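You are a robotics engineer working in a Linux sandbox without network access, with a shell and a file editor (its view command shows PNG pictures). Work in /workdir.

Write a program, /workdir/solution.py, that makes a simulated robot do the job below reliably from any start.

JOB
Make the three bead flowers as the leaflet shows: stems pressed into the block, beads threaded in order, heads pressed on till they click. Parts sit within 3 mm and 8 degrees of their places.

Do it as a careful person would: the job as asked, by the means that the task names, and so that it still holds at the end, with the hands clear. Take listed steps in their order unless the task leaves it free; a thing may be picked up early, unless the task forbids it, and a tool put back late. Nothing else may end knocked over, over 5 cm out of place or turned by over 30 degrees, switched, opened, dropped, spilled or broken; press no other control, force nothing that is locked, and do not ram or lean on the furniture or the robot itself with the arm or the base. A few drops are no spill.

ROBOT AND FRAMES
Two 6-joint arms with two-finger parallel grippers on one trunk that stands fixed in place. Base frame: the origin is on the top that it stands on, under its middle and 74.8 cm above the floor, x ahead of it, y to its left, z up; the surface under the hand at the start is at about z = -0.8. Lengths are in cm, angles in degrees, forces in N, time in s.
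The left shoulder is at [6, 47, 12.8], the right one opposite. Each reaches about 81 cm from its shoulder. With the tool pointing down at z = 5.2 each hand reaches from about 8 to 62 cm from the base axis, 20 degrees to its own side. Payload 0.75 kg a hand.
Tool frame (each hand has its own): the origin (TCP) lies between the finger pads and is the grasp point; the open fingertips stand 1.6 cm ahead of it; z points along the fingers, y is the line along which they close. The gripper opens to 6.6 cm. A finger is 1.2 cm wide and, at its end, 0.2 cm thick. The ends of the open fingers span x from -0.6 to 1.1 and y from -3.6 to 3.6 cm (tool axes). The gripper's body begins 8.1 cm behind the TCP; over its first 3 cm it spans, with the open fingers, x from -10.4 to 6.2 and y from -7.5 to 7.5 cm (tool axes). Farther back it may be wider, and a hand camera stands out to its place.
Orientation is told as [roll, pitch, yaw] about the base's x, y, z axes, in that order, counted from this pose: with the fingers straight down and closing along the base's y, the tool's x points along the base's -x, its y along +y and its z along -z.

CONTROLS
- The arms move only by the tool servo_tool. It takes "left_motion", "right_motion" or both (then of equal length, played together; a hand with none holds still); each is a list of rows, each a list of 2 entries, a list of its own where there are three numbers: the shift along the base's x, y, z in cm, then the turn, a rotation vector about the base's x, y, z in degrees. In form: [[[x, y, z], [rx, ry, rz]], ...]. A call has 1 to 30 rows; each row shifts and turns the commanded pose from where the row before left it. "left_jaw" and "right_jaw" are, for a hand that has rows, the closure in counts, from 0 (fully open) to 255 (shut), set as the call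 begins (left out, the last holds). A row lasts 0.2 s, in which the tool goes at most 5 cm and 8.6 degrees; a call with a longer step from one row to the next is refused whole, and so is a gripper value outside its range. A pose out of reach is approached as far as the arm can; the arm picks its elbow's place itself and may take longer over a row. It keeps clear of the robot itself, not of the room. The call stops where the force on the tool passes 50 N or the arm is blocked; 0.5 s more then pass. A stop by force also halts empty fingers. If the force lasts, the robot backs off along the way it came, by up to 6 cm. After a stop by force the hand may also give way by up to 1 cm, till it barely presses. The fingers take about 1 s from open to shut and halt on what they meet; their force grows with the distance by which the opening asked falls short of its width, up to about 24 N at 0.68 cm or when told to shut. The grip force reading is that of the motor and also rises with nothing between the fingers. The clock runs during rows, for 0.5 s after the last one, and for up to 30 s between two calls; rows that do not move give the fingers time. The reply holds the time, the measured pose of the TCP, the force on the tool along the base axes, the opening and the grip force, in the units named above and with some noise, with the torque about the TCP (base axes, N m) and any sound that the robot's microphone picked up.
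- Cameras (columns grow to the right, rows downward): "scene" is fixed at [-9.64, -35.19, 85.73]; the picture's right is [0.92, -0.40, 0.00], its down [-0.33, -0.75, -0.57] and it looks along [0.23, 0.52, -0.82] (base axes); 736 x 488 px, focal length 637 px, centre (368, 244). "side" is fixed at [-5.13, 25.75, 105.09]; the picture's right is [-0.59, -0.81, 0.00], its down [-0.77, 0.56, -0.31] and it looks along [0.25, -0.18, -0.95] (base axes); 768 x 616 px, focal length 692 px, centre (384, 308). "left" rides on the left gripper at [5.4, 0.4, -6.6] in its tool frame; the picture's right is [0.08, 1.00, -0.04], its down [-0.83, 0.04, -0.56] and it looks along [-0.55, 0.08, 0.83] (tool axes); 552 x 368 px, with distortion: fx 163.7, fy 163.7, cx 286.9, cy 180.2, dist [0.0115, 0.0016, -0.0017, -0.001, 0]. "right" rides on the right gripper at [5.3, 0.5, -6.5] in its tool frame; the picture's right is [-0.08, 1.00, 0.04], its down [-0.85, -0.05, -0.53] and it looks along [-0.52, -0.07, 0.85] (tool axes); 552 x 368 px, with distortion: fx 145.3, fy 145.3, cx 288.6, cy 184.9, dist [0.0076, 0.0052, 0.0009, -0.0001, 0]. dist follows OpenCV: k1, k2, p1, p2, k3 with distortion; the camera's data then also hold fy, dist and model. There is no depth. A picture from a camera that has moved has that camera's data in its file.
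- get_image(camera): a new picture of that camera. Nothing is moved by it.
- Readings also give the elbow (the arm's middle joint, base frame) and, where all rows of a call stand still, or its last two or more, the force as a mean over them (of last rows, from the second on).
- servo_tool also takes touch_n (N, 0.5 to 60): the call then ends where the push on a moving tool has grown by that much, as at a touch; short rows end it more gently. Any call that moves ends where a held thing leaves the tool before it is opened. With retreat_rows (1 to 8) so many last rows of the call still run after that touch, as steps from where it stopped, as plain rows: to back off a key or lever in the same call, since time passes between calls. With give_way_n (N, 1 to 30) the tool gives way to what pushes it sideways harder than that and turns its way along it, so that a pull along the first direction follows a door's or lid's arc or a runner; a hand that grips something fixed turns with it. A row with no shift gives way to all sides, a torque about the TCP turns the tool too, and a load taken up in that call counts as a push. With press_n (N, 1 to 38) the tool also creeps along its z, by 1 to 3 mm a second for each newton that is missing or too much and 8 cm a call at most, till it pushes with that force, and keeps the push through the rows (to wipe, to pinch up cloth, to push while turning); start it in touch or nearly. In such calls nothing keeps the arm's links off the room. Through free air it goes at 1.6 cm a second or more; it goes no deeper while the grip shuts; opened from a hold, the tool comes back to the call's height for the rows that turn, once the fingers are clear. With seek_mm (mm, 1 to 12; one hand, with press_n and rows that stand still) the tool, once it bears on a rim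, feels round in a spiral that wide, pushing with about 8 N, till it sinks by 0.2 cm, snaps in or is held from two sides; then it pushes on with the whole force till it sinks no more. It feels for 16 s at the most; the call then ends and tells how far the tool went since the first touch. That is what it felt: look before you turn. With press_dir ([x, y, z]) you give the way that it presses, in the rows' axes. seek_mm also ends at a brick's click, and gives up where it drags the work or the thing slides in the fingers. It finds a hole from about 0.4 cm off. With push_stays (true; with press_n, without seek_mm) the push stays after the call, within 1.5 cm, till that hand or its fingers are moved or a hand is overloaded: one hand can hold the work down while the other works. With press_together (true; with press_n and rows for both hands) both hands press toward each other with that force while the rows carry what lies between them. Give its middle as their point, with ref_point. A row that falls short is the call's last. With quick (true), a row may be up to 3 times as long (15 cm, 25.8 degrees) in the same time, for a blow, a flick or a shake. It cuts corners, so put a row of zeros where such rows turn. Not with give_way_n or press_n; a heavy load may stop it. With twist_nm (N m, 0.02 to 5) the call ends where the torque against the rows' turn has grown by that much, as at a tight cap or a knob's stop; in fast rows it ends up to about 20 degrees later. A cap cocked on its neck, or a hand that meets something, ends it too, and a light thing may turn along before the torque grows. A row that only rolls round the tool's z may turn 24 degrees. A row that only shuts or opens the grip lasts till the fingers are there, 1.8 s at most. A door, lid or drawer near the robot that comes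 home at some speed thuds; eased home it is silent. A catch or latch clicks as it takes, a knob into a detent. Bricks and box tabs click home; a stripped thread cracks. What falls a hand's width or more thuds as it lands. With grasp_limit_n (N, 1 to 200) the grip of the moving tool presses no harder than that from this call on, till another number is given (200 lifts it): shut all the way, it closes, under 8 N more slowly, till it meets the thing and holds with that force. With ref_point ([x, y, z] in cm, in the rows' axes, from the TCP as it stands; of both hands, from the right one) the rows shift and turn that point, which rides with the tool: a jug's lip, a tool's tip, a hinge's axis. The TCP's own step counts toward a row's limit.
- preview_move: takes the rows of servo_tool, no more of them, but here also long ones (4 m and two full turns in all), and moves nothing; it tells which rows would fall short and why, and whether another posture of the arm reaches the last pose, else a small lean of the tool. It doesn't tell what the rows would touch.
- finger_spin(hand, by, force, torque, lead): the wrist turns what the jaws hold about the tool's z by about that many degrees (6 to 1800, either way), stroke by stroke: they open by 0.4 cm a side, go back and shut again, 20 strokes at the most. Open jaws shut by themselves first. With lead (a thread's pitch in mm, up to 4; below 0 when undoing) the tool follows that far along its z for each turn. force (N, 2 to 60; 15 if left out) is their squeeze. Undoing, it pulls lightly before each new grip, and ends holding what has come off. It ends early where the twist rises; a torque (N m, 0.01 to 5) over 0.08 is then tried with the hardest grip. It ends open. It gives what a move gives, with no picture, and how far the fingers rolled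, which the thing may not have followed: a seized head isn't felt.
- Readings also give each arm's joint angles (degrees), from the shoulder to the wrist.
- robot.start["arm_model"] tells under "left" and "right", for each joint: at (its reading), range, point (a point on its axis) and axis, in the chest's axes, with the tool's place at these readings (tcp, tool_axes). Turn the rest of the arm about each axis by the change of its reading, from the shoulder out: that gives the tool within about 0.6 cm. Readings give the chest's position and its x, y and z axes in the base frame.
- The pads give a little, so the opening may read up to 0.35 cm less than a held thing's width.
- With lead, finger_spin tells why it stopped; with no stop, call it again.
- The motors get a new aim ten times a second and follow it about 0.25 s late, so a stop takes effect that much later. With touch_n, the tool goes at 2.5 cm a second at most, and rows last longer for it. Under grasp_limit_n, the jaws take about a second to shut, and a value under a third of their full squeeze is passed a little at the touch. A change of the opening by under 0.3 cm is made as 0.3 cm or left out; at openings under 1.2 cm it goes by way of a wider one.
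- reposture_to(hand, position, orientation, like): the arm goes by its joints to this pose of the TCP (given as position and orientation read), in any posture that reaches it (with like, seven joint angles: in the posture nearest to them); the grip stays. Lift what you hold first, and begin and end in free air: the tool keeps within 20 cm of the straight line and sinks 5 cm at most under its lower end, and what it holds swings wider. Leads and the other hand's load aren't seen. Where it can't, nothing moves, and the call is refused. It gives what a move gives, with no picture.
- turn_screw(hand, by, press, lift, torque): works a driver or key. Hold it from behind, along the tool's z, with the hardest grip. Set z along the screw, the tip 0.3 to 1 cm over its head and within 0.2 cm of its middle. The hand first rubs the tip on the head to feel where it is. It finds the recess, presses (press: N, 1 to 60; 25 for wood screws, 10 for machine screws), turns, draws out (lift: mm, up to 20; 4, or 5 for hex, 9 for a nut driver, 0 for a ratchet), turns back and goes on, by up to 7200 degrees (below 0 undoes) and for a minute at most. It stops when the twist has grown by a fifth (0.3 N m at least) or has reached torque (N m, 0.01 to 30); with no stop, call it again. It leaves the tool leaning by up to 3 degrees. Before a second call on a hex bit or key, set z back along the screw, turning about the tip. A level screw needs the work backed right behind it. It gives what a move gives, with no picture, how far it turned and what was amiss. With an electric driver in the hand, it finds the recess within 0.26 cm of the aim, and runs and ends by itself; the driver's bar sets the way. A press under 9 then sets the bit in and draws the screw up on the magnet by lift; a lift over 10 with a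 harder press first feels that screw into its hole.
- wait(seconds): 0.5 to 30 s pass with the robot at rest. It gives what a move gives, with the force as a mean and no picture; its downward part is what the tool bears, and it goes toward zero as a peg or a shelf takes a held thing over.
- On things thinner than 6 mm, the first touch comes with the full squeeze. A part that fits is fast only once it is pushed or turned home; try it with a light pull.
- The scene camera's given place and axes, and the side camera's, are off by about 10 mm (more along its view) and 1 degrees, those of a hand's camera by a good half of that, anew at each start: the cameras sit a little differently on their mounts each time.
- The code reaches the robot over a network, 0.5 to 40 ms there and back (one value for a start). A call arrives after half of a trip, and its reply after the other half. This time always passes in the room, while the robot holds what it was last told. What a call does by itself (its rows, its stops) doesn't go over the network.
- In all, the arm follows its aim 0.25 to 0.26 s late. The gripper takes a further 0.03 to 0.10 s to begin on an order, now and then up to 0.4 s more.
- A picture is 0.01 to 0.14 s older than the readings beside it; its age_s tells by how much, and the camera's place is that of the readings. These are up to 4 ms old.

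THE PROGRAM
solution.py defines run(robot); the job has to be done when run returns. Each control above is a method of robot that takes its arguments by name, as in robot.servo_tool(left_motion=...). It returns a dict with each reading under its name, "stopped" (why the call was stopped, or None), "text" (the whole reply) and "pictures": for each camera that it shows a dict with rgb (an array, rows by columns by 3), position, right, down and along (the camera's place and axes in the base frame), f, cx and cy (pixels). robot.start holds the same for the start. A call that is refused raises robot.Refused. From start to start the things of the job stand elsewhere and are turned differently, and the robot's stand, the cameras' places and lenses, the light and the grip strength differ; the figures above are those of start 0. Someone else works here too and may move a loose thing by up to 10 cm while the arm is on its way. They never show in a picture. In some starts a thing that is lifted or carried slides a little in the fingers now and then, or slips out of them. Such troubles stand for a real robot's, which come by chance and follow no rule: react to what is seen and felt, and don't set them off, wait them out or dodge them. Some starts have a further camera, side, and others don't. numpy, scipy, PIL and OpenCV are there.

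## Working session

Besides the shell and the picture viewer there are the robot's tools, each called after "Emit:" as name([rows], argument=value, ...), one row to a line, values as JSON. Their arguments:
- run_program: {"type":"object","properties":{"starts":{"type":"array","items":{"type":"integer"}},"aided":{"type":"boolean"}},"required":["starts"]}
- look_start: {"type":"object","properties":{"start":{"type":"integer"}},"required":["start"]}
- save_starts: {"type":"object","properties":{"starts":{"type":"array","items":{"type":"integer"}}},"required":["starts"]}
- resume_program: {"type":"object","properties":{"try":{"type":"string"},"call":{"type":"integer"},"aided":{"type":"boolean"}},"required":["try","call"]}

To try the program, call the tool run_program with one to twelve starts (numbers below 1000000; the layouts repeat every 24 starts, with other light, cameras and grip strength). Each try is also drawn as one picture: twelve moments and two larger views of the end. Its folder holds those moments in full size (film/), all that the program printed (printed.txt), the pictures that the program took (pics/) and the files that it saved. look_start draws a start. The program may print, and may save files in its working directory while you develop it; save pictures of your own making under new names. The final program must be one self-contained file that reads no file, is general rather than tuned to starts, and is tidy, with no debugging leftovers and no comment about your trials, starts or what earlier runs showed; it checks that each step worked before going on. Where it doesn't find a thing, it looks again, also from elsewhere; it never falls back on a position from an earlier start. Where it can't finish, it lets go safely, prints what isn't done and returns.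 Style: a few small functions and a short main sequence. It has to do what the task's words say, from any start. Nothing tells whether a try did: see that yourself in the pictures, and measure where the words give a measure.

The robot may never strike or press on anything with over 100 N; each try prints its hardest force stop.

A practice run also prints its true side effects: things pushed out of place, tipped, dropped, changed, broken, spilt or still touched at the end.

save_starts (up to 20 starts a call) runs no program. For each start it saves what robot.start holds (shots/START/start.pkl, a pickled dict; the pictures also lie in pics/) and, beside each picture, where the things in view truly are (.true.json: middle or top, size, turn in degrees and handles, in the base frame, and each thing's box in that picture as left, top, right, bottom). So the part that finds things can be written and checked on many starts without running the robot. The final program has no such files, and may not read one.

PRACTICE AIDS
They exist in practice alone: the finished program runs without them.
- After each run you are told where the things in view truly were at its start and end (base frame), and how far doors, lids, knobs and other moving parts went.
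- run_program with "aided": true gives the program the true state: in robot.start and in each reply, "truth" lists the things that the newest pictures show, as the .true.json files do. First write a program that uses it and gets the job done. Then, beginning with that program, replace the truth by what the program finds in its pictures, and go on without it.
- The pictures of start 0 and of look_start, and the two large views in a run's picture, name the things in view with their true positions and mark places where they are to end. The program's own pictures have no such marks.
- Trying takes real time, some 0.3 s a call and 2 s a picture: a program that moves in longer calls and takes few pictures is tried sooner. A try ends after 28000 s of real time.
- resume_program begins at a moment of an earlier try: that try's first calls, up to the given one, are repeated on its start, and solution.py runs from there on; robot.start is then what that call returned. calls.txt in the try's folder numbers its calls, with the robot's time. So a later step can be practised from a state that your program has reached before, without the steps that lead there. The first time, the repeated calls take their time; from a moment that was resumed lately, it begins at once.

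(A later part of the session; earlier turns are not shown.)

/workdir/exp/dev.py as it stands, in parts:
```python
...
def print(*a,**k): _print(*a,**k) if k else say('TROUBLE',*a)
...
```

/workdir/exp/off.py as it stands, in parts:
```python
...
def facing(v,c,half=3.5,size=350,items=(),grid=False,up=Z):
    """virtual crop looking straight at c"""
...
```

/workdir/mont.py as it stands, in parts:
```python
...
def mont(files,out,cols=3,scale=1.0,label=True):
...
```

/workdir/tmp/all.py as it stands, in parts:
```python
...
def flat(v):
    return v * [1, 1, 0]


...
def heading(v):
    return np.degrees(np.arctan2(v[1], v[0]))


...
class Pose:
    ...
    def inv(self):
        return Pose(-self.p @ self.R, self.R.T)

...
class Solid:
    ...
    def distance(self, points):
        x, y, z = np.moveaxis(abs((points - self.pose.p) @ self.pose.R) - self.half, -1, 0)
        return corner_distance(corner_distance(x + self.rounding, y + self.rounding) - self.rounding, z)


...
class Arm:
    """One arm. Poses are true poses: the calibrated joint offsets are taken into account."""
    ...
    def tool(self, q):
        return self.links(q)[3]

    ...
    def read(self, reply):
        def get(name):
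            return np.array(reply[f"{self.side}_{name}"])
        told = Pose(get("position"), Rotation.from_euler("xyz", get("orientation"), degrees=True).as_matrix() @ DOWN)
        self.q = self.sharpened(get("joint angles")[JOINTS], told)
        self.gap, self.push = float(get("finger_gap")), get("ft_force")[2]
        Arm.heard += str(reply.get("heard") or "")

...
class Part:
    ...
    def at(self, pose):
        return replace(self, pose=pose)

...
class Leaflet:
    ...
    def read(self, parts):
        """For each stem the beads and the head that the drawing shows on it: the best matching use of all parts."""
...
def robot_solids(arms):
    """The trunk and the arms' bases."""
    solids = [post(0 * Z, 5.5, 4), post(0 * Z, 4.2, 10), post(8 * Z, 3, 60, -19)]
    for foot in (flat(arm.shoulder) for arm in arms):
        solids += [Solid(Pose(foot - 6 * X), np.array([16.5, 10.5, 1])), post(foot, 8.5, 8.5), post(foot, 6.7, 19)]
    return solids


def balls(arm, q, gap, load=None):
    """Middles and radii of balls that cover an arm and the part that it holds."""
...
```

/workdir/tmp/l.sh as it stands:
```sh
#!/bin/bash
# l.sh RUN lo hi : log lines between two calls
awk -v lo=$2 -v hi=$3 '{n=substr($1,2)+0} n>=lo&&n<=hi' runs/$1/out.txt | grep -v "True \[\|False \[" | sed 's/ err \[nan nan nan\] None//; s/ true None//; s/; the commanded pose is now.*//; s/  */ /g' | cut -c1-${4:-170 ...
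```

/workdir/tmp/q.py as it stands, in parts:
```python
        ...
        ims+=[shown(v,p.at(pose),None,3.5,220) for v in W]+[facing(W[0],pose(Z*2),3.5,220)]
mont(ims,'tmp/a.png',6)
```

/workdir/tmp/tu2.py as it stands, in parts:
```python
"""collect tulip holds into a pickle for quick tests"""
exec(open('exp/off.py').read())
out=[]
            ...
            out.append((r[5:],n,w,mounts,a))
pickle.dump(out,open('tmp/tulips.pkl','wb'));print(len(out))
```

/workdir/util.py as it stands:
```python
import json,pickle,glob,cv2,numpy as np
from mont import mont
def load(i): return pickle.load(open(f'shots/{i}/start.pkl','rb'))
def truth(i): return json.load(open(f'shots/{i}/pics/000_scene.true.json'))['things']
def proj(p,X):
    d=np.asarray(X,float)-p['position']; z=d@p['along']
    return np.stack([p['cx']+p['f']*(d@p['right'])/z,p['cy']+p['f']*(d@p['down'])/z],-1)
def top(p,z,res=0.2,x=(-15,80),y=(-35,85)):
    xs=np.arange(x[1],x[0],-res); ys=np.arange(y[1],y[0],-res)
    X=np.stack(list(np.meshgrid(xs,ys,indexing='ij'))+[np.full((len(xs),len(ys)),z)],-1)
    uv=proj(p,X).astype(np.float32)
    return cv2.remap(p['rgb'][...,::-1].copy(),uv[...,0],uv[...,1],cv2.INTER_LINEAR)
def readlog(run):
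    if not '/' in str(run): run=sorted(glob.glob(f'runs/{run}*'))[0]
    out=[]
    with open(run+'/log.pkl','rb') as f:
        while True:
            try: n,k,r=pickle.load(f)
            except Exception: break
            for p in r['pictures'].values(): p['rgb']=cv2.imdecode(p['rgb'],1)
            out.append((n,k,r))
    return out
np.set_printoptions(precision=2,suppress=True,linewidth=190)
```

```bash
cd /workdir && export OMP_NUM_THREADS=1 OPENBLAS_NUM_THREADS=1 && cat > tmp/tu3.py <<'E'
exec(open('exp/off.py').read())
D=pickle.load(open('tmp/tulips.pkl','rb'));ims=[]
for r,n,w,m,a in D:
    if w=='hold' and m and r[9:] in('140','146','127','141','142','143','147','148','149','144'):
        v=a[1][-1];v.pose=a[0].pose*a[0].mount;p=a[0].load.at(a[2])
        im=facing(v,(a[0].pose*a[0].load.pose)(Z*2.6),2.8,330);cv2.putText(im,f'{r[9:]} {n} {a[3]:.2f}',(2,14),0,.5,(0,255,255));ims.append(im)
mont(ims,'tmp/a.png',4)
E
python3 tmp/tu3.py
```

```text
(no output)
```

View /workdir/tmp/a.png

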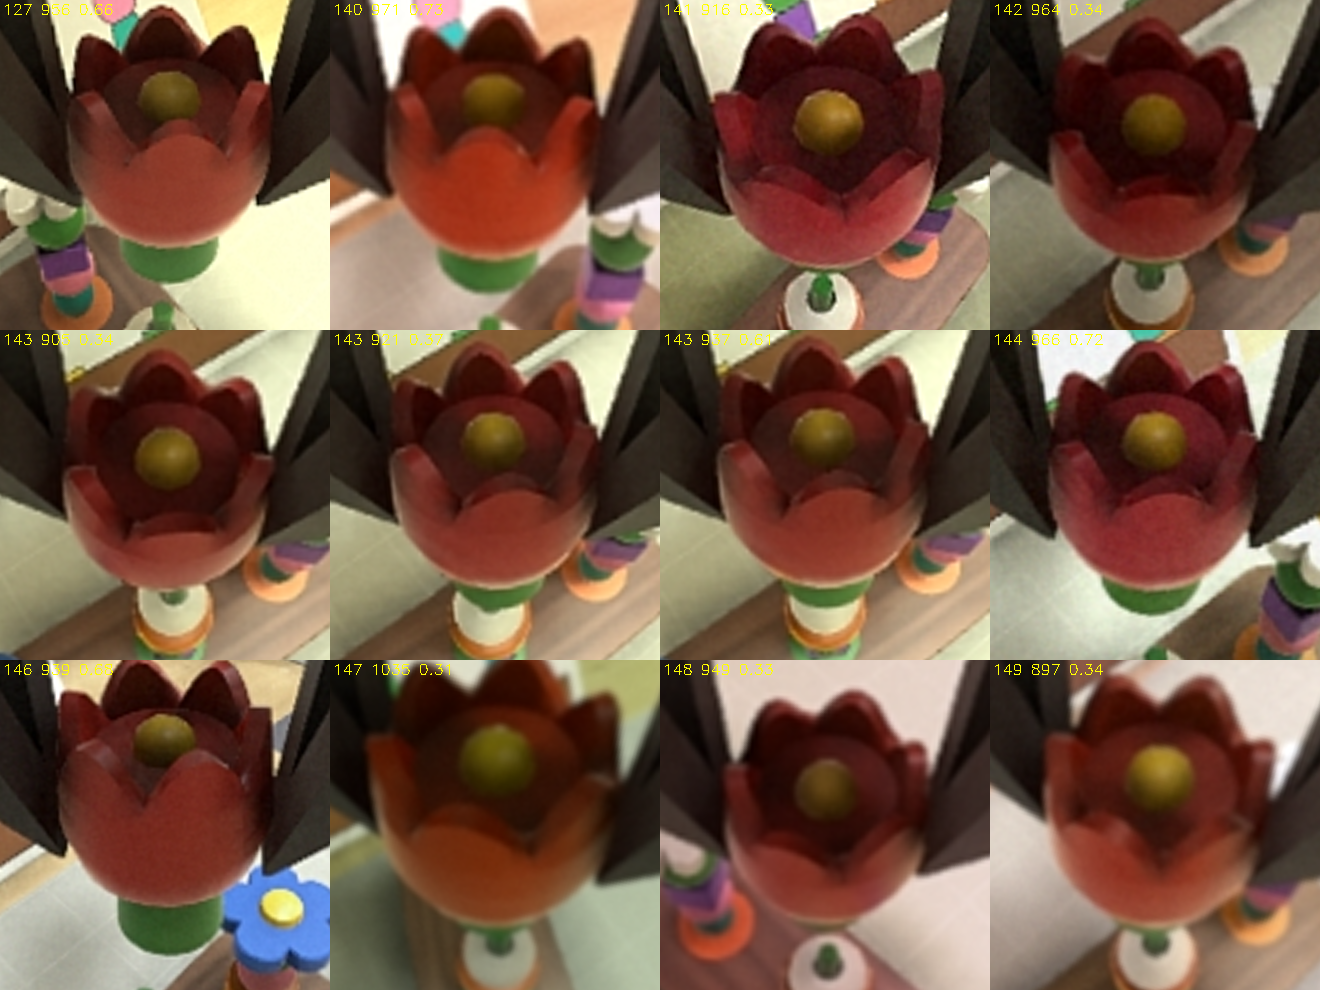

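```bash
cd /workdir && sh tmp/l.sh 035_start142 405 505 | cut -c1-200; echo; sh tmp/l.sh 035_start147 305 480 | cut -c1-200; echo;  sh tmp/l.sh 035_start147 163 245 | cut -c1-200; grep -n "press" runs/034_start136/out.txt | tail -14 | cut -c1-100; grep -h "would meet" runs/03*/out.txt | wc -l; grep -l "would meet" runs/03*/out.txt
```

```text
[411 417s] sits 3 moved [ 0.04 -0.01 -0.07] lean 0.13 cert 0.87
[411 417s] MOVE teal bead left mount 3.52 [ 5.22 30.67 2.3 ] -10 -> [29.94 18.61 10.08] -10
[418 424s] see 3 moved [-0.05 -0.01 0.03] lean 0.07 cert 0.86
[418 424s] other 0.04 -145.84 0.86
[423 429s] !! ["left hand out of reach, approached as far as the arm can: row 1 (row 1: the arm would meet the robot's body; short by 0.5 cm and 0.0 degrees)"]
[423 429s] TROUBLE Trouble with the teal bead: the robot is in its own way
[475 494s] block 0.87
[475 494s] teal bead [ 5.55 31.04 -0.12] 0.03 0.74 0.82
[475 494s] SCENE scale 0.99 table -0.03 missing [] lying [] [4, 1, 1]
[475 494s] MOVE teal bead left mount 3.96 [ 5.9 30.69 2.25] -10 -> [30.22 18.87 9.99] -10
[483 507s] see 3 moved [-0.02 -0.03 0.07] lean 0.08 cert 0.85
[483 507s] other 0.06 -121.59 0.85
[489 513s] grip miss [-0.01 -0.06 -0.19] gap 1.81 1.94 push 1.20
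[497 520s] hold 3 mid [-0.03 0.01 0.03] turn [-0.1 -0.4 -0. ] cert 0.70
[497 520s] column [-0.04 0. -0.04] lean [ 0. -0.1] share 0.91 [1. 1. 0.8]
[503 525s] OVER (0, 0) col [-0.03 0.03] miss [-0.01 0.04 0.35]

[306 304s] probe 0.12/0 -0.18/-1 -0.44/-0 -0.72/-0 -1.02/-0 -1.29/0 -1.62/0
[307 305s] in [ 0.02 -0.03 0.31] push 1.70 gap 2.47
[315 312s] sits 3 moved [-0.06 0.01 -0.08] lean 0.08 cert 0.75
[315 312s] MOVE orange bead left mount 9.15 [17.65 60.35 1.14] -10 -> [43.45 19.78 9.38] -10
[322 321s] see 3 moved [ 0.05 -0.02 0.17] lean 0.01 cert 0.70
[322 321s] other 0.02 99.67 0.71
[327 325s] !! ["left hand out of reach, approached as far as the arm can: row 1 (row 1: the arm would meet the robot's body; short by 0.5 cm and 0.0 degrees)"]
[327 325s] TROUBLE Trouble with the orange bead: the robot is in its own way
[378 389s] block 0.91
[378 389s] orange bead [17.23 60.79 -0.9 ] 0.01 0.76 0.57
[378 389s] SCENE scale 1.07 table -0.88 missing [] lying ['red head'] [2, 1, 1]
[378 389s] MOVE orange bead left mount 12.80 [17.61 60.4 1.06] -10 -> [43.62 20.07 9.21] -10
[386 401s] see 3 moved [ 0.1 -0.08 0.23] lean 0.01 cert 0.67
[390 405s] !! ["left hand out of reach, approached as far as the arm can: row 1 (row 1: the arm would meet the robot's body; short by 0.4 cm and 0.0 degrees)"]
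[390 405s] TROUBLE Trouble with the orange bead: the robot is in its own way
[442 470s] block 0.90
[442 470s] orange bead [17.24 60.74 -0.84] 0.01 0.80 0.64
[442 470s] SCENE scale 1.07 table -0.88 missing [] lying ['red head'] [2, 1, 1]
[442 470s] MOVE orange bead left mount 13.95 [17.24 60.2 1.12] -10 -> [43.08 19.58 9.26] -10
[448 483s] see 2 moved [ 0.08 -0.02 0.11] lean 0.01 cert 0.63
[454 489s] grip miss [ 0.02 0.07 -0.08] gap 3.08 3.21 push 2.00
[462 498s] hold 3 mid [ 0.07 -0.04 0.06] turn [-13.3 -0.6 -2.4] cert 0.53 ALT [0.49 0.34 0.24 0.51 0.5 0.53 0.5 ]
[462 498s] column [0.02 0.03 0.04] lean [-0. 0.2] share 0.92 [1. 0. 0.8 1. ]
[468 503s] OVER (0, 0) col [0.01 0.01] miss [ 0.03 -0.11 0.42]
[473 507s] probe 0.05/0 -0.18/0 -0.52/-0 -0.64/2 -0.82/9
[474 508s] in [-0.04 0.17 0.05] push -5.40 gap 3.08

[163 184s] MOVE green stem left mount 2.16 [40.76 61.78 12.63] -10 -> [35.99 21.26 13.5 ] -9
[170 191s] see 3 moved [-0.7 -0.17 -0.25] lean 2.50 cert 0.71
[176 197s] grip miss [ 0. -0. -0.11] gap 0.49 1.09 push 3.80
[184 205s] hold 3 mid [-0.02 0.1 -0.01] turn [-1.7 -1. -0.3] cert 0.90
[184 205s] column [0. 0.02 0.04] lean [ 0. -0.] share 0.85 [0.9 1. ] err
[190 209s] OVER (0, 0) col [0.01 0.01] miss [-0.04 -0.04 0.38]
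[194 213s] probe -0.04/-0 -0.31/1 -0.58/-0 -0.67/8
[202 218s] hold 3 mid [ 0.02 -0.03 0. ] turn [-0.1 -0.2 -0. ] cert 0.88
[202 218s] column [0. 0. 0.04] lean [ 0. -0.] share 0.85 [0.9 1. ] err
[208 223s] OVER (-0.1, 0) col [0.01 0. ] miss [ 0.04 -0.06 0.29]
[212 226s] probe -0.16/-0 -0.37/-0 -0.65/0 -0.72/7
[220 232s] hold 3 mid [ 0.02 -0.02 0. ] turn [-0. -0.1 -0. ] cert 0.93
[220 232s] column [-0.01 -0.01 0.02] lean [-0. -0.] share 0.86 [0.9 1. ] err
[226 236s] OVER (-0.03, 0) col [0. 0.03] miss [-0.01 0. 0.32]
[230 240s] probe -0.07/-1 -0.36/-1 -0.68/0 -0.73/6
[238 245s] hold 3 mid [ 0.03 -0.01 0. ] turn [-0.1 -0.2 -0. ] cert 0.90
[238 245s] column [-0. 0. -0.01] lean [-0. -0.] share 0.85 [0.8 1. ] err
[244 249s] OVER (-0.06, 0.1) col [0. 0.01] miss [-0.02 0.04 0.28]
222:[923 889s]       press 10.00 13.70 [-0.07  0.05  0.11]
223:[924 890s]       press 14.00 18.60 [-0.02  0.05  0.11]
224:[925 891s]       press 18.00 21.00 [-0.04  0.07  0.09]
226:[926 892s]       press 22.00 23.50 [-0.03  0.03 -0.01]
240:[987 958s]       press 6.00 2.40 [-0.16 -0.02 -0.18]
241:[988 959s]       press 10.00 13.60 [-0.04 -0.12 -0.29]
242:[989 960s]       press 14.00 15.70 [ 0.03  0.08 -0.41]
243:[990 961s]       press 18.00 10.50 [-0.19  0.1  -1.21]
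247:[1008 978s]       press 6.00 1.60 [-0.09  0.08 -0.72]
248:[1009 978s]       press 10.00 14.00 [-0.05  0.02 -0.77]
249:[1010 979s]       press 14.00 18.40 [-0.02 -0.   -0.77]
250:[1011 980s]       press 18.00 18.90 [-0.04  0.01 -0.78]
251:[1012 981s]       press 22.00 25.40 [-0.05  0.02 -0.8 ]
253:[1013 982s]       press 26.00 28.40 [-0.06  0.02 -0.92]
8
runs/031_start118/out.txt
runs/035_start142/out.txt
runs/035_start147/out.txt
```

```bash
cd /workdir && cat src/f_scene.py
```

```text
# ---------------------------------------------------------------- the scene

RACK = np.array([20.5, 6.5, 3.0])
USUAL_TABLE = -0.5
SURE, FAINT = 0.4, 0.25   # the share of an outline that must show to find a part, and to know it again


@dataclass(eq=False)
class Flower:
    parts: list          # stem, beads, head
    scale: float
    foot: Pose           # the middle of its ring on the block
    done: int = 0        # how many of the parts are mounted
    firm: bool = True    # false till the last of them has clicked or, if it is a bead, has been seen in its place

    @property
    def last(self):
        return self.parts[self.done - 1]

    @property
    def to_do(self):
        return self.parts[self.done - (not self.firm):]

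    def seat(self, index):
        """How far above the ring the foot of one of its parts belongs."""
        return {"stem": -STEM_DEPTH * self.scale, "bead": sum(part.height for part in self.parts[1:index]),
                "head": self.parts[0].height - (STEM_DEPTH + HEAD_DEPTH) * self.scale}[self.parts[index].sort]

    @property
    def mouth(self):
        """How far above the ring the next part meets the flower."""
        return self.parts[0].height + self.seat(0) if self.done else 0.0

    @property
    def depth(self):
        """How far the hand takes the next part beyond the mouth. A bead slides the rest."""
        part, whole = self.parts[self.done], self.mouth - self.seat(self.done)
        return max(2.5, whole - 4.5) if part.sort == "bead" else whole

    def stand(self, foot):
        self.foot = foot
        for index, part in enumerate(self.parts[:self.done]):
            part.pose = foot * Pose(Z * self.seat(index), turn(Z * heading((foot.inv * part.pose).R[:, 0])))

    def add(self, pose, firm):
        self.parts[self.done].pose, self.done, self.firm = pose, self.done + 1, firm
        self.stand(self.foot)

    def undo(self):
        self.last.pose, self.done, self.firm = None, self.done - 1, True

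    def column(self):
        """The ring and all that surely is mounted on it, as one upright thing."""
        stem, count = self.parts[0], len(self.parts) - len(self.to_do)
        pieces = ring(stem.colour, self.scale)
        for part in self.parts[1:count][-2:]:
            pieces += [Piece((self.foot.inv * part.pose)(p.points), p.colour) for p in part.pieces if p.faces is None]
        if 0 < count < len(self.parts):
            pieces.append(rod(stem.colour, stem.radius, sum(part.height for part in self.parts[1:count]), self.mouth))
        return Part("flower", stem.colour, pieces, self.mouth, pose=Pose(self.foot.p, swing(self.foot.axis, Z) @ self.foot.R))

    def map(self, views):
        """How much each place looks like the flower's ring, beads and head."""
        levels = [(part.middle, part.radius, part.colour) for part in self.parts[1:self.done]]
        return np.mean([spot(mosaic(views, TABLE + Z * middle, sharpness=3), radius, colour)
                        for middle, radius, colour in levels + [(self.foot.p, 1.8, self.parts[0].colour)]], 0)


def find_block(views, flowers, stretch):
    """The pose of the block's top, with x from the first ring to the last, and by how much it is larger than thought."""
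    first, second, third = (flower.map(views) + 0.02 for flower in flowers)
    spacing, columns = RING_SPACING * flowers[0].scale, [flower.column().pieces for flower in flowers]
    guesses = []
    for place, score in peaks(second, 30):
        scores = score * value_at(first, place - spacing * circle(120)) * value_at(third, place + spacing * circle(120))
        guesses.append((scores.max(), Pose(place + Z * flowers[1].foot.p, turn(Z * 3.0 * scores.argmax()))))

    def model(x):
        top = Pose(guess.p + x[:3], turn(Z * x[3]) @ guess.R * (1 + x[4]))
        return [(top * Pose(X * spacing * (i - 1)), piece) for i, pieces in enumerate(columns) for piece in pieces]
    for _, guess in sorted(guesses, key=lambda item: -item[0])[:5]:
        x, counts = fit(nearest_views(views, guess.p, 8), model, [1, 1, 0.6, 5, stretch], 1.0)
        say("   block", share(counts))  #DEV
        if share(counts) > FAINT:
            return Pose(guess.p + x[:3], turn(Z * x[3]) @ guess.R), 1 + x[4]
    raise Failed("the block was not found")


class Scene:
    """What is known of the things on the table."""

    def __init__(self, views, points):
        self.leaflet = Leaflet(views, points)
        orders, foot = self.leaflet.read(kit()), Pose(Z * (USUAL_TABLE + BLOCK[2]))
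        self.block, self.scale = find_block(views, [Flower(parts, 1, foot) for parts in orders], 0.06)
        self.table = self.block.p[2] - BLOCK[2] * self.scale
        self.flowers = [Flower([part.scaled(self.scale) for part in parts], self.scale, self.block) for parts in orders]
        self.rack = self.first_views = None
        self.survey(views)
        self.first_views = views
        self.walls = self.find_walls(views)
        self.clutter = self.find_clutter(mosaic(views, TABLE + Z * (self.table + 1.5)))

    @property
    def parts(self):
        return [part for flower in self.flowers for part in flower.parts]

    @property
    def loose(self):
        return [part for flower in self.flowers for part in flower.parts[flower.done:]]

    @property
    def to_do(self):
        """The parts that are still to be mounted, in the order of the leaflet's steps and from low flowers to high ones."""
        parts = [part for flower in sorted(self.flowers, key=lambda flower: flower.parts[0].height) for part in flower.to_do]
        return sorted(parts, key=lambda part: ("stem", "bead", "head").index(part.sort))

    @property
    def stands(self):
        half = BLOCK * self.scale / 2
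        return [Solid(self.block + -half * Z, half, 2)] + ([self.rack] if self.rack else [])

    def flower_of(self, part):
        return next(flower for flower in self.flowers if part in flower.parts)

    def solids(self, but=None):
        return [part.solid for part in self.parts if part.pose is not None and part is not but]

    def neighbours(self, part):
        """The loose beads and heads close to a part, the nearest first."""
        gaps = {other: part.solid.distance(other.middle) - other.radius
                for other in self.loose if other.pose and other.sort != "stem" and other is not part}
        return [other for other in sorted(gaps, key=gaps.get) if gaps[other] < 3]

    def ground(self, places):
        """The places on the table, the block or the rack under some points."""
        height = np.full(places.shape[:-1], self.table)
        for stand in self.stands:
            height[stand.distance(flat(places) + stand.pose.p * Z) < 0] = stand.pose.p[2] + stand.half[2]
        return flat(places) + height[..., None] * Z

    def survey(self, views, held=None):
        """Finds the block and all loose parts in views from above, first where they were and then anywhere."""
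        for view in views:
            view.hide_load()
            for sheet in self.leaflet.sheets:
                view.hide(sheet.pose(lattice(np.linspace(-1, 1, 9), np.linspace(-0.7, 1, 9), [1]) * sheet.half))
        self.block = find_block(views, self.flowers, 0.001)[0]
        for index, flower in enumerate(self.flowers):
            flower.stand(self.block * Pose(X * RING_SPACING * self.scale * (index - 1)))
        for part in self.loose:
            pose, shown = match(views, [part]) if part.pose else (None, 0)
            part.pose = pose if shown > SURE else None
        for part in sorted(self.loose, key=lambda part: (-part.height if part.sort != "bead" else part.colour == "white")):
            if part.pose is None and part is not held:
                part.pose = self.choose(views, (self.stem_guesses if part.sort == "stem" else self.guesses)(part, views))
        self.rack = self.find_rack() or self.rack
        if not self.rack:
            raise Failed("the stems were not found")

    def stem_guesses(self, stem, views):
        """A stem stands in the rack, unless it fell."""
        yield [([stem.at(Pose(flat(place) + Z * (self.table + 0.6)))], score)
               for place, score in self.likely(standing_map, views, stem, self.table)]
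        if self.rack:
            yield [(replace(stem, waist=stem.height / 2).resting(place, stem.leans), score)
                   for place, score in self.likely(lying_map, views, stem, self.ground(TABLE))]

    def guesses(self, part, views):
        """A bead or a head is on the table in its usual way, unless it fell."""
        for level, usual in itertools.product((self.table, self.block.p[2]), (True, False)):
            leans, odds = (part.leans[:1], 1.75) if usual else (part.leans, 1)
            yield [(part.resting(place, leans), odds * score)
                   for place, score in self.likely(part_map, views, part, level, usual) if abs(place[2] - level) < 1]

    def likely(self, chart, views, *what):
        """The highest free peaks of a map. What was there at the first look counts for less."""
        before = cv2.dilate(chart(self.first_views, *what), np.ones((5, 5))) if self.first_views else 0
        now = chart(views, *what)
        places = [(self.ground(place), score) for place, score in peaks(now - 0.7 * np.minimum(now, before), 50)]
        return [(place, score) for place, score in places
                if self.is_free(place + 1.5 * Z) and all(norm(flat(place - view.arm.shoulder)) > 12 for view in views)][:12]

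    def is_free(self, point):
        return all(solid.distance(point) > 0.3 for solid in self.solids() + self.leaflet.sheets)

    def choose(self, views, rounds):
        """Tries a part's outline at the peaks of its maps till one fits well, and gives the pose where both agree best."""
        best, chosen, clear = 0.07, None, False
        for candidates in rounds:
            for guesses, score in candidates:
                pose, shown = match(views, guesses) if 0.7 * score > best else (None, 0)
                if shown > 0.3: say("  ", guesses[0], pose.p, angle(pose.axis, Z), shown, float(score))  #DEV
                if shown > SURE and shown**3 * score > best and self.is_free(guesses[0].at(pose).middle):
                    best, chosen, clear = shown**3 * score, pose, shown > 0.6
            if clear and best > 0.15:
                break
        return chosen

    def find_rack(self):
        """The rack, while all three stems stand in it."""
        feet = [part.pose(Z) for part in self.loose if part.sort == "stem" and part.pose and part.upright]
        if len(feet) < len(STEMS):
            return None
        a, b = max(itertools.combinations(feet, 2), key=lambda pair: norm(pair[0] - pair[1]))
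        half = RACK * self.scale / 2
        return Solid(Pose(flat(a + b) / 2 + Z * (self.table + half[2]), turn(Z * heading(b - a))), half)

    def find_wall(self, views, yaw):
        """The wall in some direction, at the wooden table's edge beyond all things, and how clearly that edge shows."""
        frame = Pose(flat(self.leaflet.pose.p) + Z * self.table, turn(Z * yaw))
        things = np.array([thing.pose.p for thing in self.stands + self.solids()])
        places = grid(frame.inv(things)[:, 0].max(initial=15) + np.array([-0.5, 19]), (-40, 45))
        wood = likeness(mosaic(views, frame(places)), "wood")
        drop = np.percentile(wood[:-4] - wood[4:], range(40, 91, 5), axis=1).mean(0)
        edge = places[2 + np.argmax(drop) if drop.max() > 0.03 else -1, 0, 0]
        return Solid(frame * Pose(X * (edge + 20.3)), np.array([20, 200, 200])), drop.max()

    def find_walls(self, views):
        """The walls to the left of the leaflet and behind it."""
        left = surest(self.find_wall(views, heading(-self.leaflet.pose.R[:, 0]) + off) for off in range(-5, 6))[0]
        return [self.find_wall(views, heading(left.pose.R[:, 0]) - 90)[0], left]

    def find_clutter(self, image):
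        """Low posts on the coloured things that are no part of the kit."""
        usual = cv2.medianBlur(image.astype(np.uint8), 45).astype(np.float32)
        coloured = norm((logs(image) - logs(usual)) @ CHROMA_AXES) > 0.17
        places = TABLE[::6, ::6][coloured[::6, ::6]] + Z * (self.table + 1.1)
        for thing in self.stands + self.leaflet.sheets + self.solids():
            places = places[thing.distance(places) > 1.5]
        return [Solid(Pose(place), np.array([1.3, 1.3, 1.1]), 1.3) for place in places]


def match(views, guesses):
    """The best fitting pose of a part, from some guesses at one place, and how certain it is."""
    def attempt(guess, reach):
        found, sure = locate(views, guess, reach)
        hovering = abs(part.at(found).base - part.base)[2]
        return found, sure - 0.3 * max(hovering - 0.9, 0)

    part = guesses[0]
    views = nearest_views(views, part.pose(Z * min(part.height, 7)))
    pose, shown = surest(attempt(guess, 0.9) for guess in guesses)
    for change in RANDOM.normal(0, [0.3, 0.3, 0.6, 0, 0, 15], (8, 6)):
        if 0.2 < shown < 0.7:
            pose, shown = surest([(pose, shown), attempt(part.at(nudged(pose, change, part.waist * Z)), 0.7)])
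    return pose, shown


def thin_lines(stem, views):
    """Pictures that keep only thin lines of a stem's colour."""
    lines = [cv2.morphologyEx(likeness(view.colours, stem.pieces[0].colour), cv2.MORPH_TOPHAT, np.ones((13, 13)))
             for view in views]
    return [cv2.merge([cv2.dilate(line, np.ones((3, 3)))] * 2) for line in lines]


def standing_map(views, stem, table):
    """How much each place looks like a stem that stands in the rack."""
    lines = thin_lines(stem, views)
    layers = [mosaic(views, TABLE + Z * (table + height), sharpness=1, images=lines)[..., 0]
              for height in np.linspace(RACK[2] + 0.6, stem.height, 4)]
    return np.mean(np.sqrt(layers), 0) ** 2


def lying_map(views, stem, ground):
    """How much each place looks like the middle of a stem that lies on the ground."""
    layer = np.sqrt(mosaic(views, ground + Z * stem.radius, images=thin_lines(stem, views))[..., 0])
    spots = circle(72)[:36, None] * np.linspace(-0.48, 0.48, 11)[:, None] * stem.height
    return np.max([np.mean([value_at(layer, TABLE + offset) for offset in line], 0) for line in spots], 0) ** 2


@functools.lru_cache(32)
def top_view(views, height):
    return mosaic(views, TABLE + Z * height, sharpness=4)


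def part_map(views, part, level, usual):
    """How much each place at a level looks like a bead or a head to a hand that came near it."""
    maps = []
    for arm in {view.arm for view in views}:
        own = tuple(view for view in views if view.arm is arm)
        side, top = (top_view(own, level + min((1.1, 2.0, 2.6), key=lambda layer: abs(layer - height)))
                     for height in (min(part.waist, 2), part.height))
        nearness = np.clip(1.8 - np.min([norm(flat(TABLE - view.pose.p)) for view in own], 0) / 35, 0, 1)
        maps.append(nearness * (upright_look(part, side, top) if usual and not part.leans[0] else any_look(part, side)))
    return np.max(maps, 0)


def any_look(part, side):
    if part.colour != "white":
        return spot(side, 0.95 * part.radius, part.colour)
    light = logs(side).mean(2)
    bright = around(light, 0, 0.8 * part.radius) - around(light, part.radius, part.radius + 0.6)
    marks = [spot(side, 0.9, piece.colour) for piece in part.pieces if piece.colour and piece.faces is not None]
    return np.max([np.tanh(5 * abs(bright)) * around(likeness(side, "white"), 0, 0.8 * part.radius), *marks], 0)


def upright_look(part, side, top):
    if part.sort == "head":
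        return spot(top, 0.8, "yellow") * around(likeness(top, part.colour), 1.2, 1.9)
    if part.colour == "white":
        return hole(top) * around(likeness(top, "white") * top.mean(2) / 255, 0.5, 1.0)
    body = any_look(part, side)
    return (cv2.dilate(body, np.ones((5, 5))) + 0.2) * hole(top) + 0.2 * body
```

```bash
cd /workdir && export OMP_NUM_THREADS=1 OPENBLAS_NUM_THREADS=1 && cat > tmp/own.py <<'E'
exec(open('exp/off.py').read())
import glob
rows=[]
for run in sorted(glob.glob('runs/03[01345]*')):
    L=[]
    with open(run+'/log.pkl','rb') as f:
        while True:
            try: L.append(pickle.load(f))
            except Exception: break
    class Rb: start=L[0][2]
    A=Arm(Rb,'left')
    for n,(nm,k,r) in enumerate(L):
        if nm!='servo_tool' or 'left_motion' not in k: continue
        bad='would meet' in r['text']
        if not bad and (k.get('left_jaw')!=255 or np.hypot(r['left_position'][0]-6,r['left_position'][1]-47)>23): continue
        A.read(r);t=A.tool(A.q);gap=L[n-1][2].get('left_finger_gap',A.gap)
        rows.append((run[5:],n,bad,A.q.copy(),gap))
pickle.dump((rows,A.shoulder),open('tmp/own.pkl','wb'))
for run,n,bad,q,gap in rows:
    t=A.tool(q);m,rad=balls(A,q,gap);S=robot_solids([A])[3:]
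    d=[s.distance(m[13:])-rad[13:] for s in S]
    loc=t.inv(flat(A.shoulder)+Z*t.p[2])
    print(run,n,'BAD' if bad else '   ',t.p.round(1),'yaw %4.0f'%heading(np.cross(t.R[:,1],Z)),'tilt %3.0f'%np.degrees(np.arcsin(-t.R[2,0])),'gap %.1f'%gap,' '.join('%.1f@%d'%(x.min(),x.argmin()) for x in d),loc[:2].round(1),'elb %.0f'%q[2])
E
python3 tmp/own.py > tmp/o.txt; wc -l tmp/o.txt; grep BAD tmp/o.txt; echo; grep -v BAD tmp/o.txt | cut -c1-130 | head -70
```

```text
109 tmp/o.txt
031_start118 708 BAD [15.8 37.5  9.9] yaw  169 tilt  23 gap 4.2 7.1@32 3.3@27 2.6@15 [-10.6  -7.4] elb 141
031_start118 754 BAD [16.7 37.3  9. ] yaw  175 tilt  22 gap 6.6 6.4@32 3.4@27 3.0@15 [-10.5  -8.8] elb 141
031_start118 800 BAD [16.5 37.2  8.9] yaw  173 tilt  22 gap 6.6 6.3@32 3.4@27 2.7@15 [-10.6  -8.5] elb 141
031_start118 848 BAD [16.6 37.4  9. ] yaw  174 tilt  22 gap 6.6 6.4@32 3.3@27 2.8@15 [-10.6  -8.5] elb 141
031_start118 896 BAD [16.6 37.2  8.9] yaw  172 tilt  32 gap 6.6 6.3@32 3.4@27 4.6@15 [-9.9 -8.3] elb 137
035_start142 423 BAD [ 5.2 32.   3.1] yaw -131 tilt -13 gap 3.7 2.5@32 2.9@35 4.2@13 [11.5 -9.2] elb 150
035_start147 327 BAD [18.5 60.5  2. ] yaw  -43 tilt  -9 gap 5.0 0.7@28 2.1@5 3.4@5 [ -0.1 -18.4] elb 152
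035_start147 390 BAD [18.5 60.5  2.2] yaw  -44 tilt  -9 gap 5.0 0.8@28 2.0@5 3.3@5 [ -0.2 -18.4] elb 152

030_start108 744     [25.5 39.2  1.2] yaw  -25 tilt  -0 gap 4.2 5.5@35 4.8@13 6.6@13 [21.  -1.1] elb 147
030_start109 352     [23.3 52.8  1.2] yaw  -24 tilt -12 gap 3.7 4.5@35 4.9@5 6.7@5 [ 13.3 -12.3] elb 148
030_start109 394     [24.7 40.8  1. ] yaw    7 tilt   1 gap 4.1 5.7@25 4.0@13 5.8@13 [17.8  8.2] elb 150
030_start109 495     [20.2 43.4  0.7] yaw  -24 tilt -31 gap 4.1 1.4@32 3.4@13 4.9@13 [12.4 -2.5] elb 142
030_start109 664     [20.1 35.8  0.9] yaw  -10 tilt  -8 gap 4.7 2.9@23 3.7@13 5.5@13 [15.5  8.7] elb 148
030_start111 711     [15.2 28.7  1.3] yaw  -75 tilt   0 gap 3.7 5.3@25 4.5@13 6.3@13 [20.1 -4. ] elb 149
030_start90 732     [20.5 29.7  1.7] yaw  -12 tilt  -2 gap 4.3 4.7@25 8.0@13 9.8@13 [17.7 14. ] elb 143
030_start90 817     [27.7 39.4  1.6] yaw   19 tilt  -3 gap 4.3 8.2@25 8.3@13 10.1@13 [18.  14.2] elb 142
030_start92 312     [11.6 32.4  1.6] yaw -109 tilt -22 gap 4.2 2.1@32 3.5@35 5.1@13 [ 11.3 -10. ] elb 147
030_start93 809     [21.3 38.6  1.5] yaw   19 tilt  -9 gap 4.2 2.9@23 3.6@9 5.2@9 [11.6 12.9] elb 150
030_start94 60     [23.4 60.9  8.2] yaw  -26 tilt   1 gap 2.3 8.4@32 9.9@5 8.2@5 [  9.5 -20.1] elb 136
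030_start94 352     [ 5.2 31.8  2.3] yaw -116 tilt -12 gap 3.7 2.8@32 2.3@13 3.4@13 [13.6 -5.9] elb 150
030_start94 479     [16.  37.5  2.1] yaw  -42 tilt -13 gap 4.1 -0.3@32 0.6@13 1.1@13 [13.4  0.3] elb 152
030_start94 522     [16.1 30.2  2. ] yaw  -46 tilt  -3 gap 3.7 3.9@24 3.9@13 5.6@13 [19.1  4.3] elb 148
030_start94 564     [11.1 33.4  2.2] yaw  -86 tilt -23 gap 4.1 1.6@22 3.0@13 3.8@13 [12.8 -4.2] elb 146
030_start94 650     [ 7.4 25.2  2. ] yaw  -86 tilt  -2 gap 4.7 8.6@13 6.1@13 7.8@13 [21.8  0.1] elb 144
030_start94 736     [26.  48.7  2.6] yaw   16 tilt  -3 gap 6.2 7.0@25 4.5@13 6.1@13 [19.7  4. ] elb 146
030_start95 462     [23.3 35.3  1.9] yaw  -53 tilt   4 gap 4.1 4.1@35 5.1@13 6.8@13 [19.7 -6.9] elb 149
030_start95 788     [25.8 45.3  2. ] yaw   52 tilt  -1 gap 4.1 5.5@25 3.9@9 5.5@9 [10.9 16.6] elb 151
031_start100 290     [26.5 47.9  1.7] yaw   17 tilt   1 gap 4.7 7.1@25 4.4@13 6.2@13 [19.9  5. ] elb 148
031_start100 374     [22.4 34.4  1.9] yaw  -42 tilt  -0 gap 3.6 4.5@35 4.5@13 6.3@13 [20.6 -1.7] elb 148
031_start101 117     [24.1 55.9 11.8] yaw   29 tilt   1 gap 2.7 11.2@22 10.3@13 5.6@13 [20.1  1.1] elb 137
031_start101 275     [20.4 35.1  1.3] yaw  -16 tilt  -8 gap 4.8 3.5@23 4.0@13 5.7@13 [16.9  7.6] elb 147
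031_start101 335     [20.9 40.6  1.4] yaw  -15 tilt -18 gap 4.8 2.5@32 3.0@13 4.4@13 [15.2  2.2] elb 145
031_start101 674     [ 9.7 30.8  1.7] yaw -106 tilt -19 gap 3.8 3.9@32 4.1@13 5.5@13 [13.8 -8.1] elb 146
031_start101 759     [26.  37.5  1.7] yaw  -45 tilt   2 gap 4.2 5.6@35 6.3@13 8.1@13 [20.8 -7.5] elb 146
031_start102 132     [25.2 56.6 12.1] yaw  -63 tilt  -4 gap 2.3 11.9@32 10.9@30 6.5@5 [  0.3 -21.5] elb 136
031_start102 536     [27.3 41.8  1.9] yaw  -17 tilt   2 gap 4.2 7.8@13 5.6@13 7.4@13 [21.9 -1.3] elb 146
031_start102 854     [11.4 33.8  1.6] yaw  -79 tilt -19 gap 3.8 1.0@22 1.6@13 2.7@13 [13.3 -2.8] elb 149
031_start102 958     [20.1 32.5  1.6] yaw  -18 tilt   2 gap 4.9 3.4@24 4.7@13 6.5@13 [17.9  9.6] elb 149
031_start103 1162     [23.3 45.8  2. ] yaw   31 tilt -10 gap 6.0 4.1@23 3.6@13 5.1@13 [14.   9.9] elb 148
031_start104 882     [23.3 38.1  2.1] yaw   25 tilt  -8 gap 5.3 4.5@25 4.7@9 6.3@9 [12.  15.3] elb 148
031_start106 347     [18.7 32.3  1.5] yaw  -97 tilt  -2 gap 4.0 2.6@34 4.1@5 5.8@5 [ 13.1 -14.3] elb 151
031_start107 419     [26.2 37.7  1.5] yaw  -47 tilt  -2 gap 4.1 5.9@35 7.0@13 8.8@13 [20.6 -8.4] elb 144
031_start118 87     [23.5 61.3  8.1] yaw   18 tilt  -2 gap 2.3 9.0@32 10.0@13 9.3@13 [21.1 -8. ] elb 136
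031_start118 361     [ 7.5 25.1  2. ] yaw  -88 tilt  -3 gap 4.7 8.8@13 6.3@13 8.0@13 [21.9 -0.7] elb 143
031_start118 403     [16.1 30.2  1.9] yaw  -48 tilt  -3 gap 3.6 3.9@24 3.9@13 5.6@13 [19.2  3.8] elb 148
031_start118 629     [11.1 33.3  2.3] yaw  -72 tilt -23 gap 4.2 1.3@22 2.9@13 3.7@13 [13.5 -0.6] elb 145
031_start119 510     [23.3 35.3  1.9] yaw  -53 tilt   4 gap 4.0 4.0@35 5.0@13 6.8@13 [19.7 -6.9] elb 149
031_start119 944     [25.8 44.9  1.8] yaw  -38 tilt   4 gap 4.0 5.7@35 4.9@13 6.7@13 [ 16.9 -10.5] elb 151
031_start96 353     [12.5 32.1  1.2] yaw -112 tilt -12 gap 4.7 2.3@33 3.0@5 4.6@5 [ 11.3 -11.5] elb 151
031_start97 844     [21.2 36.1  2. ] yaw  -82 tilt  -0 gap 6.2 1.0@33 4.0@5 5.4@5 [ 13.  -13.5] elb 151
031_start98 60     [28.2 45.7  8.3] yaw    3 tilt   9 gap 2.4 12.4@22 7.4@13 6.8@13 [21.9  2.3] elb 144
033_start122 66     [28.3 45.7  8.2] yaw    2 tilt  10 gap 2.4 12.4@22 7.2@13 6.7@13 [21.9  2.1] elb 144
033_start123 524     [ 6.5 28.2  1.6] yaw -117 tilt  -9 gap 3.8 5.7@35 4.9@13 6.5@13 [16.3 -9.1] elb 147
033_start123 1157     [24.  40.   1.5] yaw  -57 tilt   1 gap 4.3 3.9@35 4.9@5 6.6@5 [ 15.6 -11.5] elb 151
033_start125 431     [24.2 55.8 11.8] yaw   31 tilt   1 gap 2.8 11.1@22 10.2@13 5.6@13 [20.1  1.9] elb 138
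033_start125 819     [ 9.4 30.8  1.5] yaw -120 tilt -19 gap 3.8 3.5@33 4.3@35 5.9@13 [ 11.8 -11. ] elb 147
033_start125 990     [20.3 34.9  1.4] yaw  -28 tilt  -9 gap 4.8 3.6@32 3.9@13 5.5@13 [18.1  3.8] elb 146
033_start125 1034     [25.8 37.4  1.6] yaw  -58 tilt   1 gap 4.2 5.3@35 7.2@13 9.0@13 [ 18.5 -11.8] elb 146
034_start126 119     [25.2 56.7 12.1] yaw  -63 tilt  -4 gap 2.5 11.9@32 10.9@30 6.6@5 [  0.  -21.5] elb 135
034_start126 295     [20.  32.3  1.4] yaw  -63 tilt   1 gap 4.9 4.2@34 4.4@13 6.2@13 [19.3 -6. ] elb 149
034_start126 339     [27.3 42.   1.8] yaw  -18 tilt   2 gap 4.2 7.7@35 5.5@13 7.3@13 [21.8 -1.8] elb 146
034_start126 694     [11.3 33.8  1.5] yaw  -94 tilt -19 gap 3.8 1.3@32 1.9@13 3.1@13 [12.2 -6.1] elb 149
034_start127 888     [23.5 45.8  2. ] yaw   11 tilt -19 gap 6.0 5.2@22 4.7@13 6.0@13 [16.   4.5] elb 142
034_start128 973     [23.1 38.3  2.4] yaw   22 tilt  -6 gap 5.3 4.4@23 4.4@9 5.9@9 [12.6 14.5] elb 149
034_start129 66     [21.7 55.6  8.2] yaw  -17 tilt  -1 gap 2.4 7.0@32 5.8@35 4.7@5 [ 12.6 -12.7] elb 145
034_start129 706     [26.1 40.7  1.3] yaw   44 tilt   0 gap 5.0 5.5@25 5.1@9 6.7@9 [10.2 18.5] elb 147
034_start129 792     [28.6 47.5  2.1] yaw  -26 tilt   0 gap 6.5 8.2@35 7.5@13 9.2@13 [ 20.  -10.6] elb 144
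034_start130 444     [18.6 32.3  1.5] yaw  -96 tilt  -2 gap 4.1 2.7@34 4.3@5 5.9@5 [ 13.2 -14.2] elb 151
034_start131 332     [26.2 37.8  1.5] yaw  -47 tilt  -2 gap 4.2 5.8@35 6.9@13 8.7@13 [20.6 -8.3] elb 144
034_start132 262     [25.5 39.1  1.1] yaw  -23 tilt   0 gap 4.3 5.5@35 4.8@13 6.6@13 [21.1 -0.6] elb 148
034_start132 588     [18.9 33.4  1.2] yaw  -98 tilt  -3 gap 4.3 1.5@34 3.3@5 5.0@5 [ 11.6 -14.7] elb 152
034_start133 389     [23.5 52.9  1.4] yaw  -24 tilt -12 gap 3.6 4.7@35 5.0@5 6.7@5 [ 13.3 -12.6] elb 147
034_start133 432     [24.6 40.6  1.1] yaw  -55 tilt  -2 gap 4.1 4.0@35 5.2@13 7.0@13 [ 15.9 -11.6] elb 150
034_start133 518     [19.8 43.7  0.7] yaw    6 tilt -19 gap 4.1 1.8@22 1.1@13 2.7@13 [12.6  4.8] elb 149
034_start133 691     [20.  36.   0.8] yaw   -9 tilt  -9 gap 4.6 2.8@23 3.6@13 5.4@13 [15.3  8.7] elb 148
034_start134 671     [19.2 50.   1.3] yaw    2 tilt -19 gap 4.1 1.3@22 1.0@13 2.1@13 [12.5 -2.5] elb 150
034_start135 631     [15.3 28.7  1.4] yaw  -59 tilt   1 gap 3.7 4.8@25 4.2@13 6.0@13 [20.5  1.6] elb 149
034_start136 66     [22.6 59.8  8. ] yaw   32 tilt  -1 gap 2.6 7.8@22 7.9@13 6.8@13 [20.8 -2.2] elb 140
```

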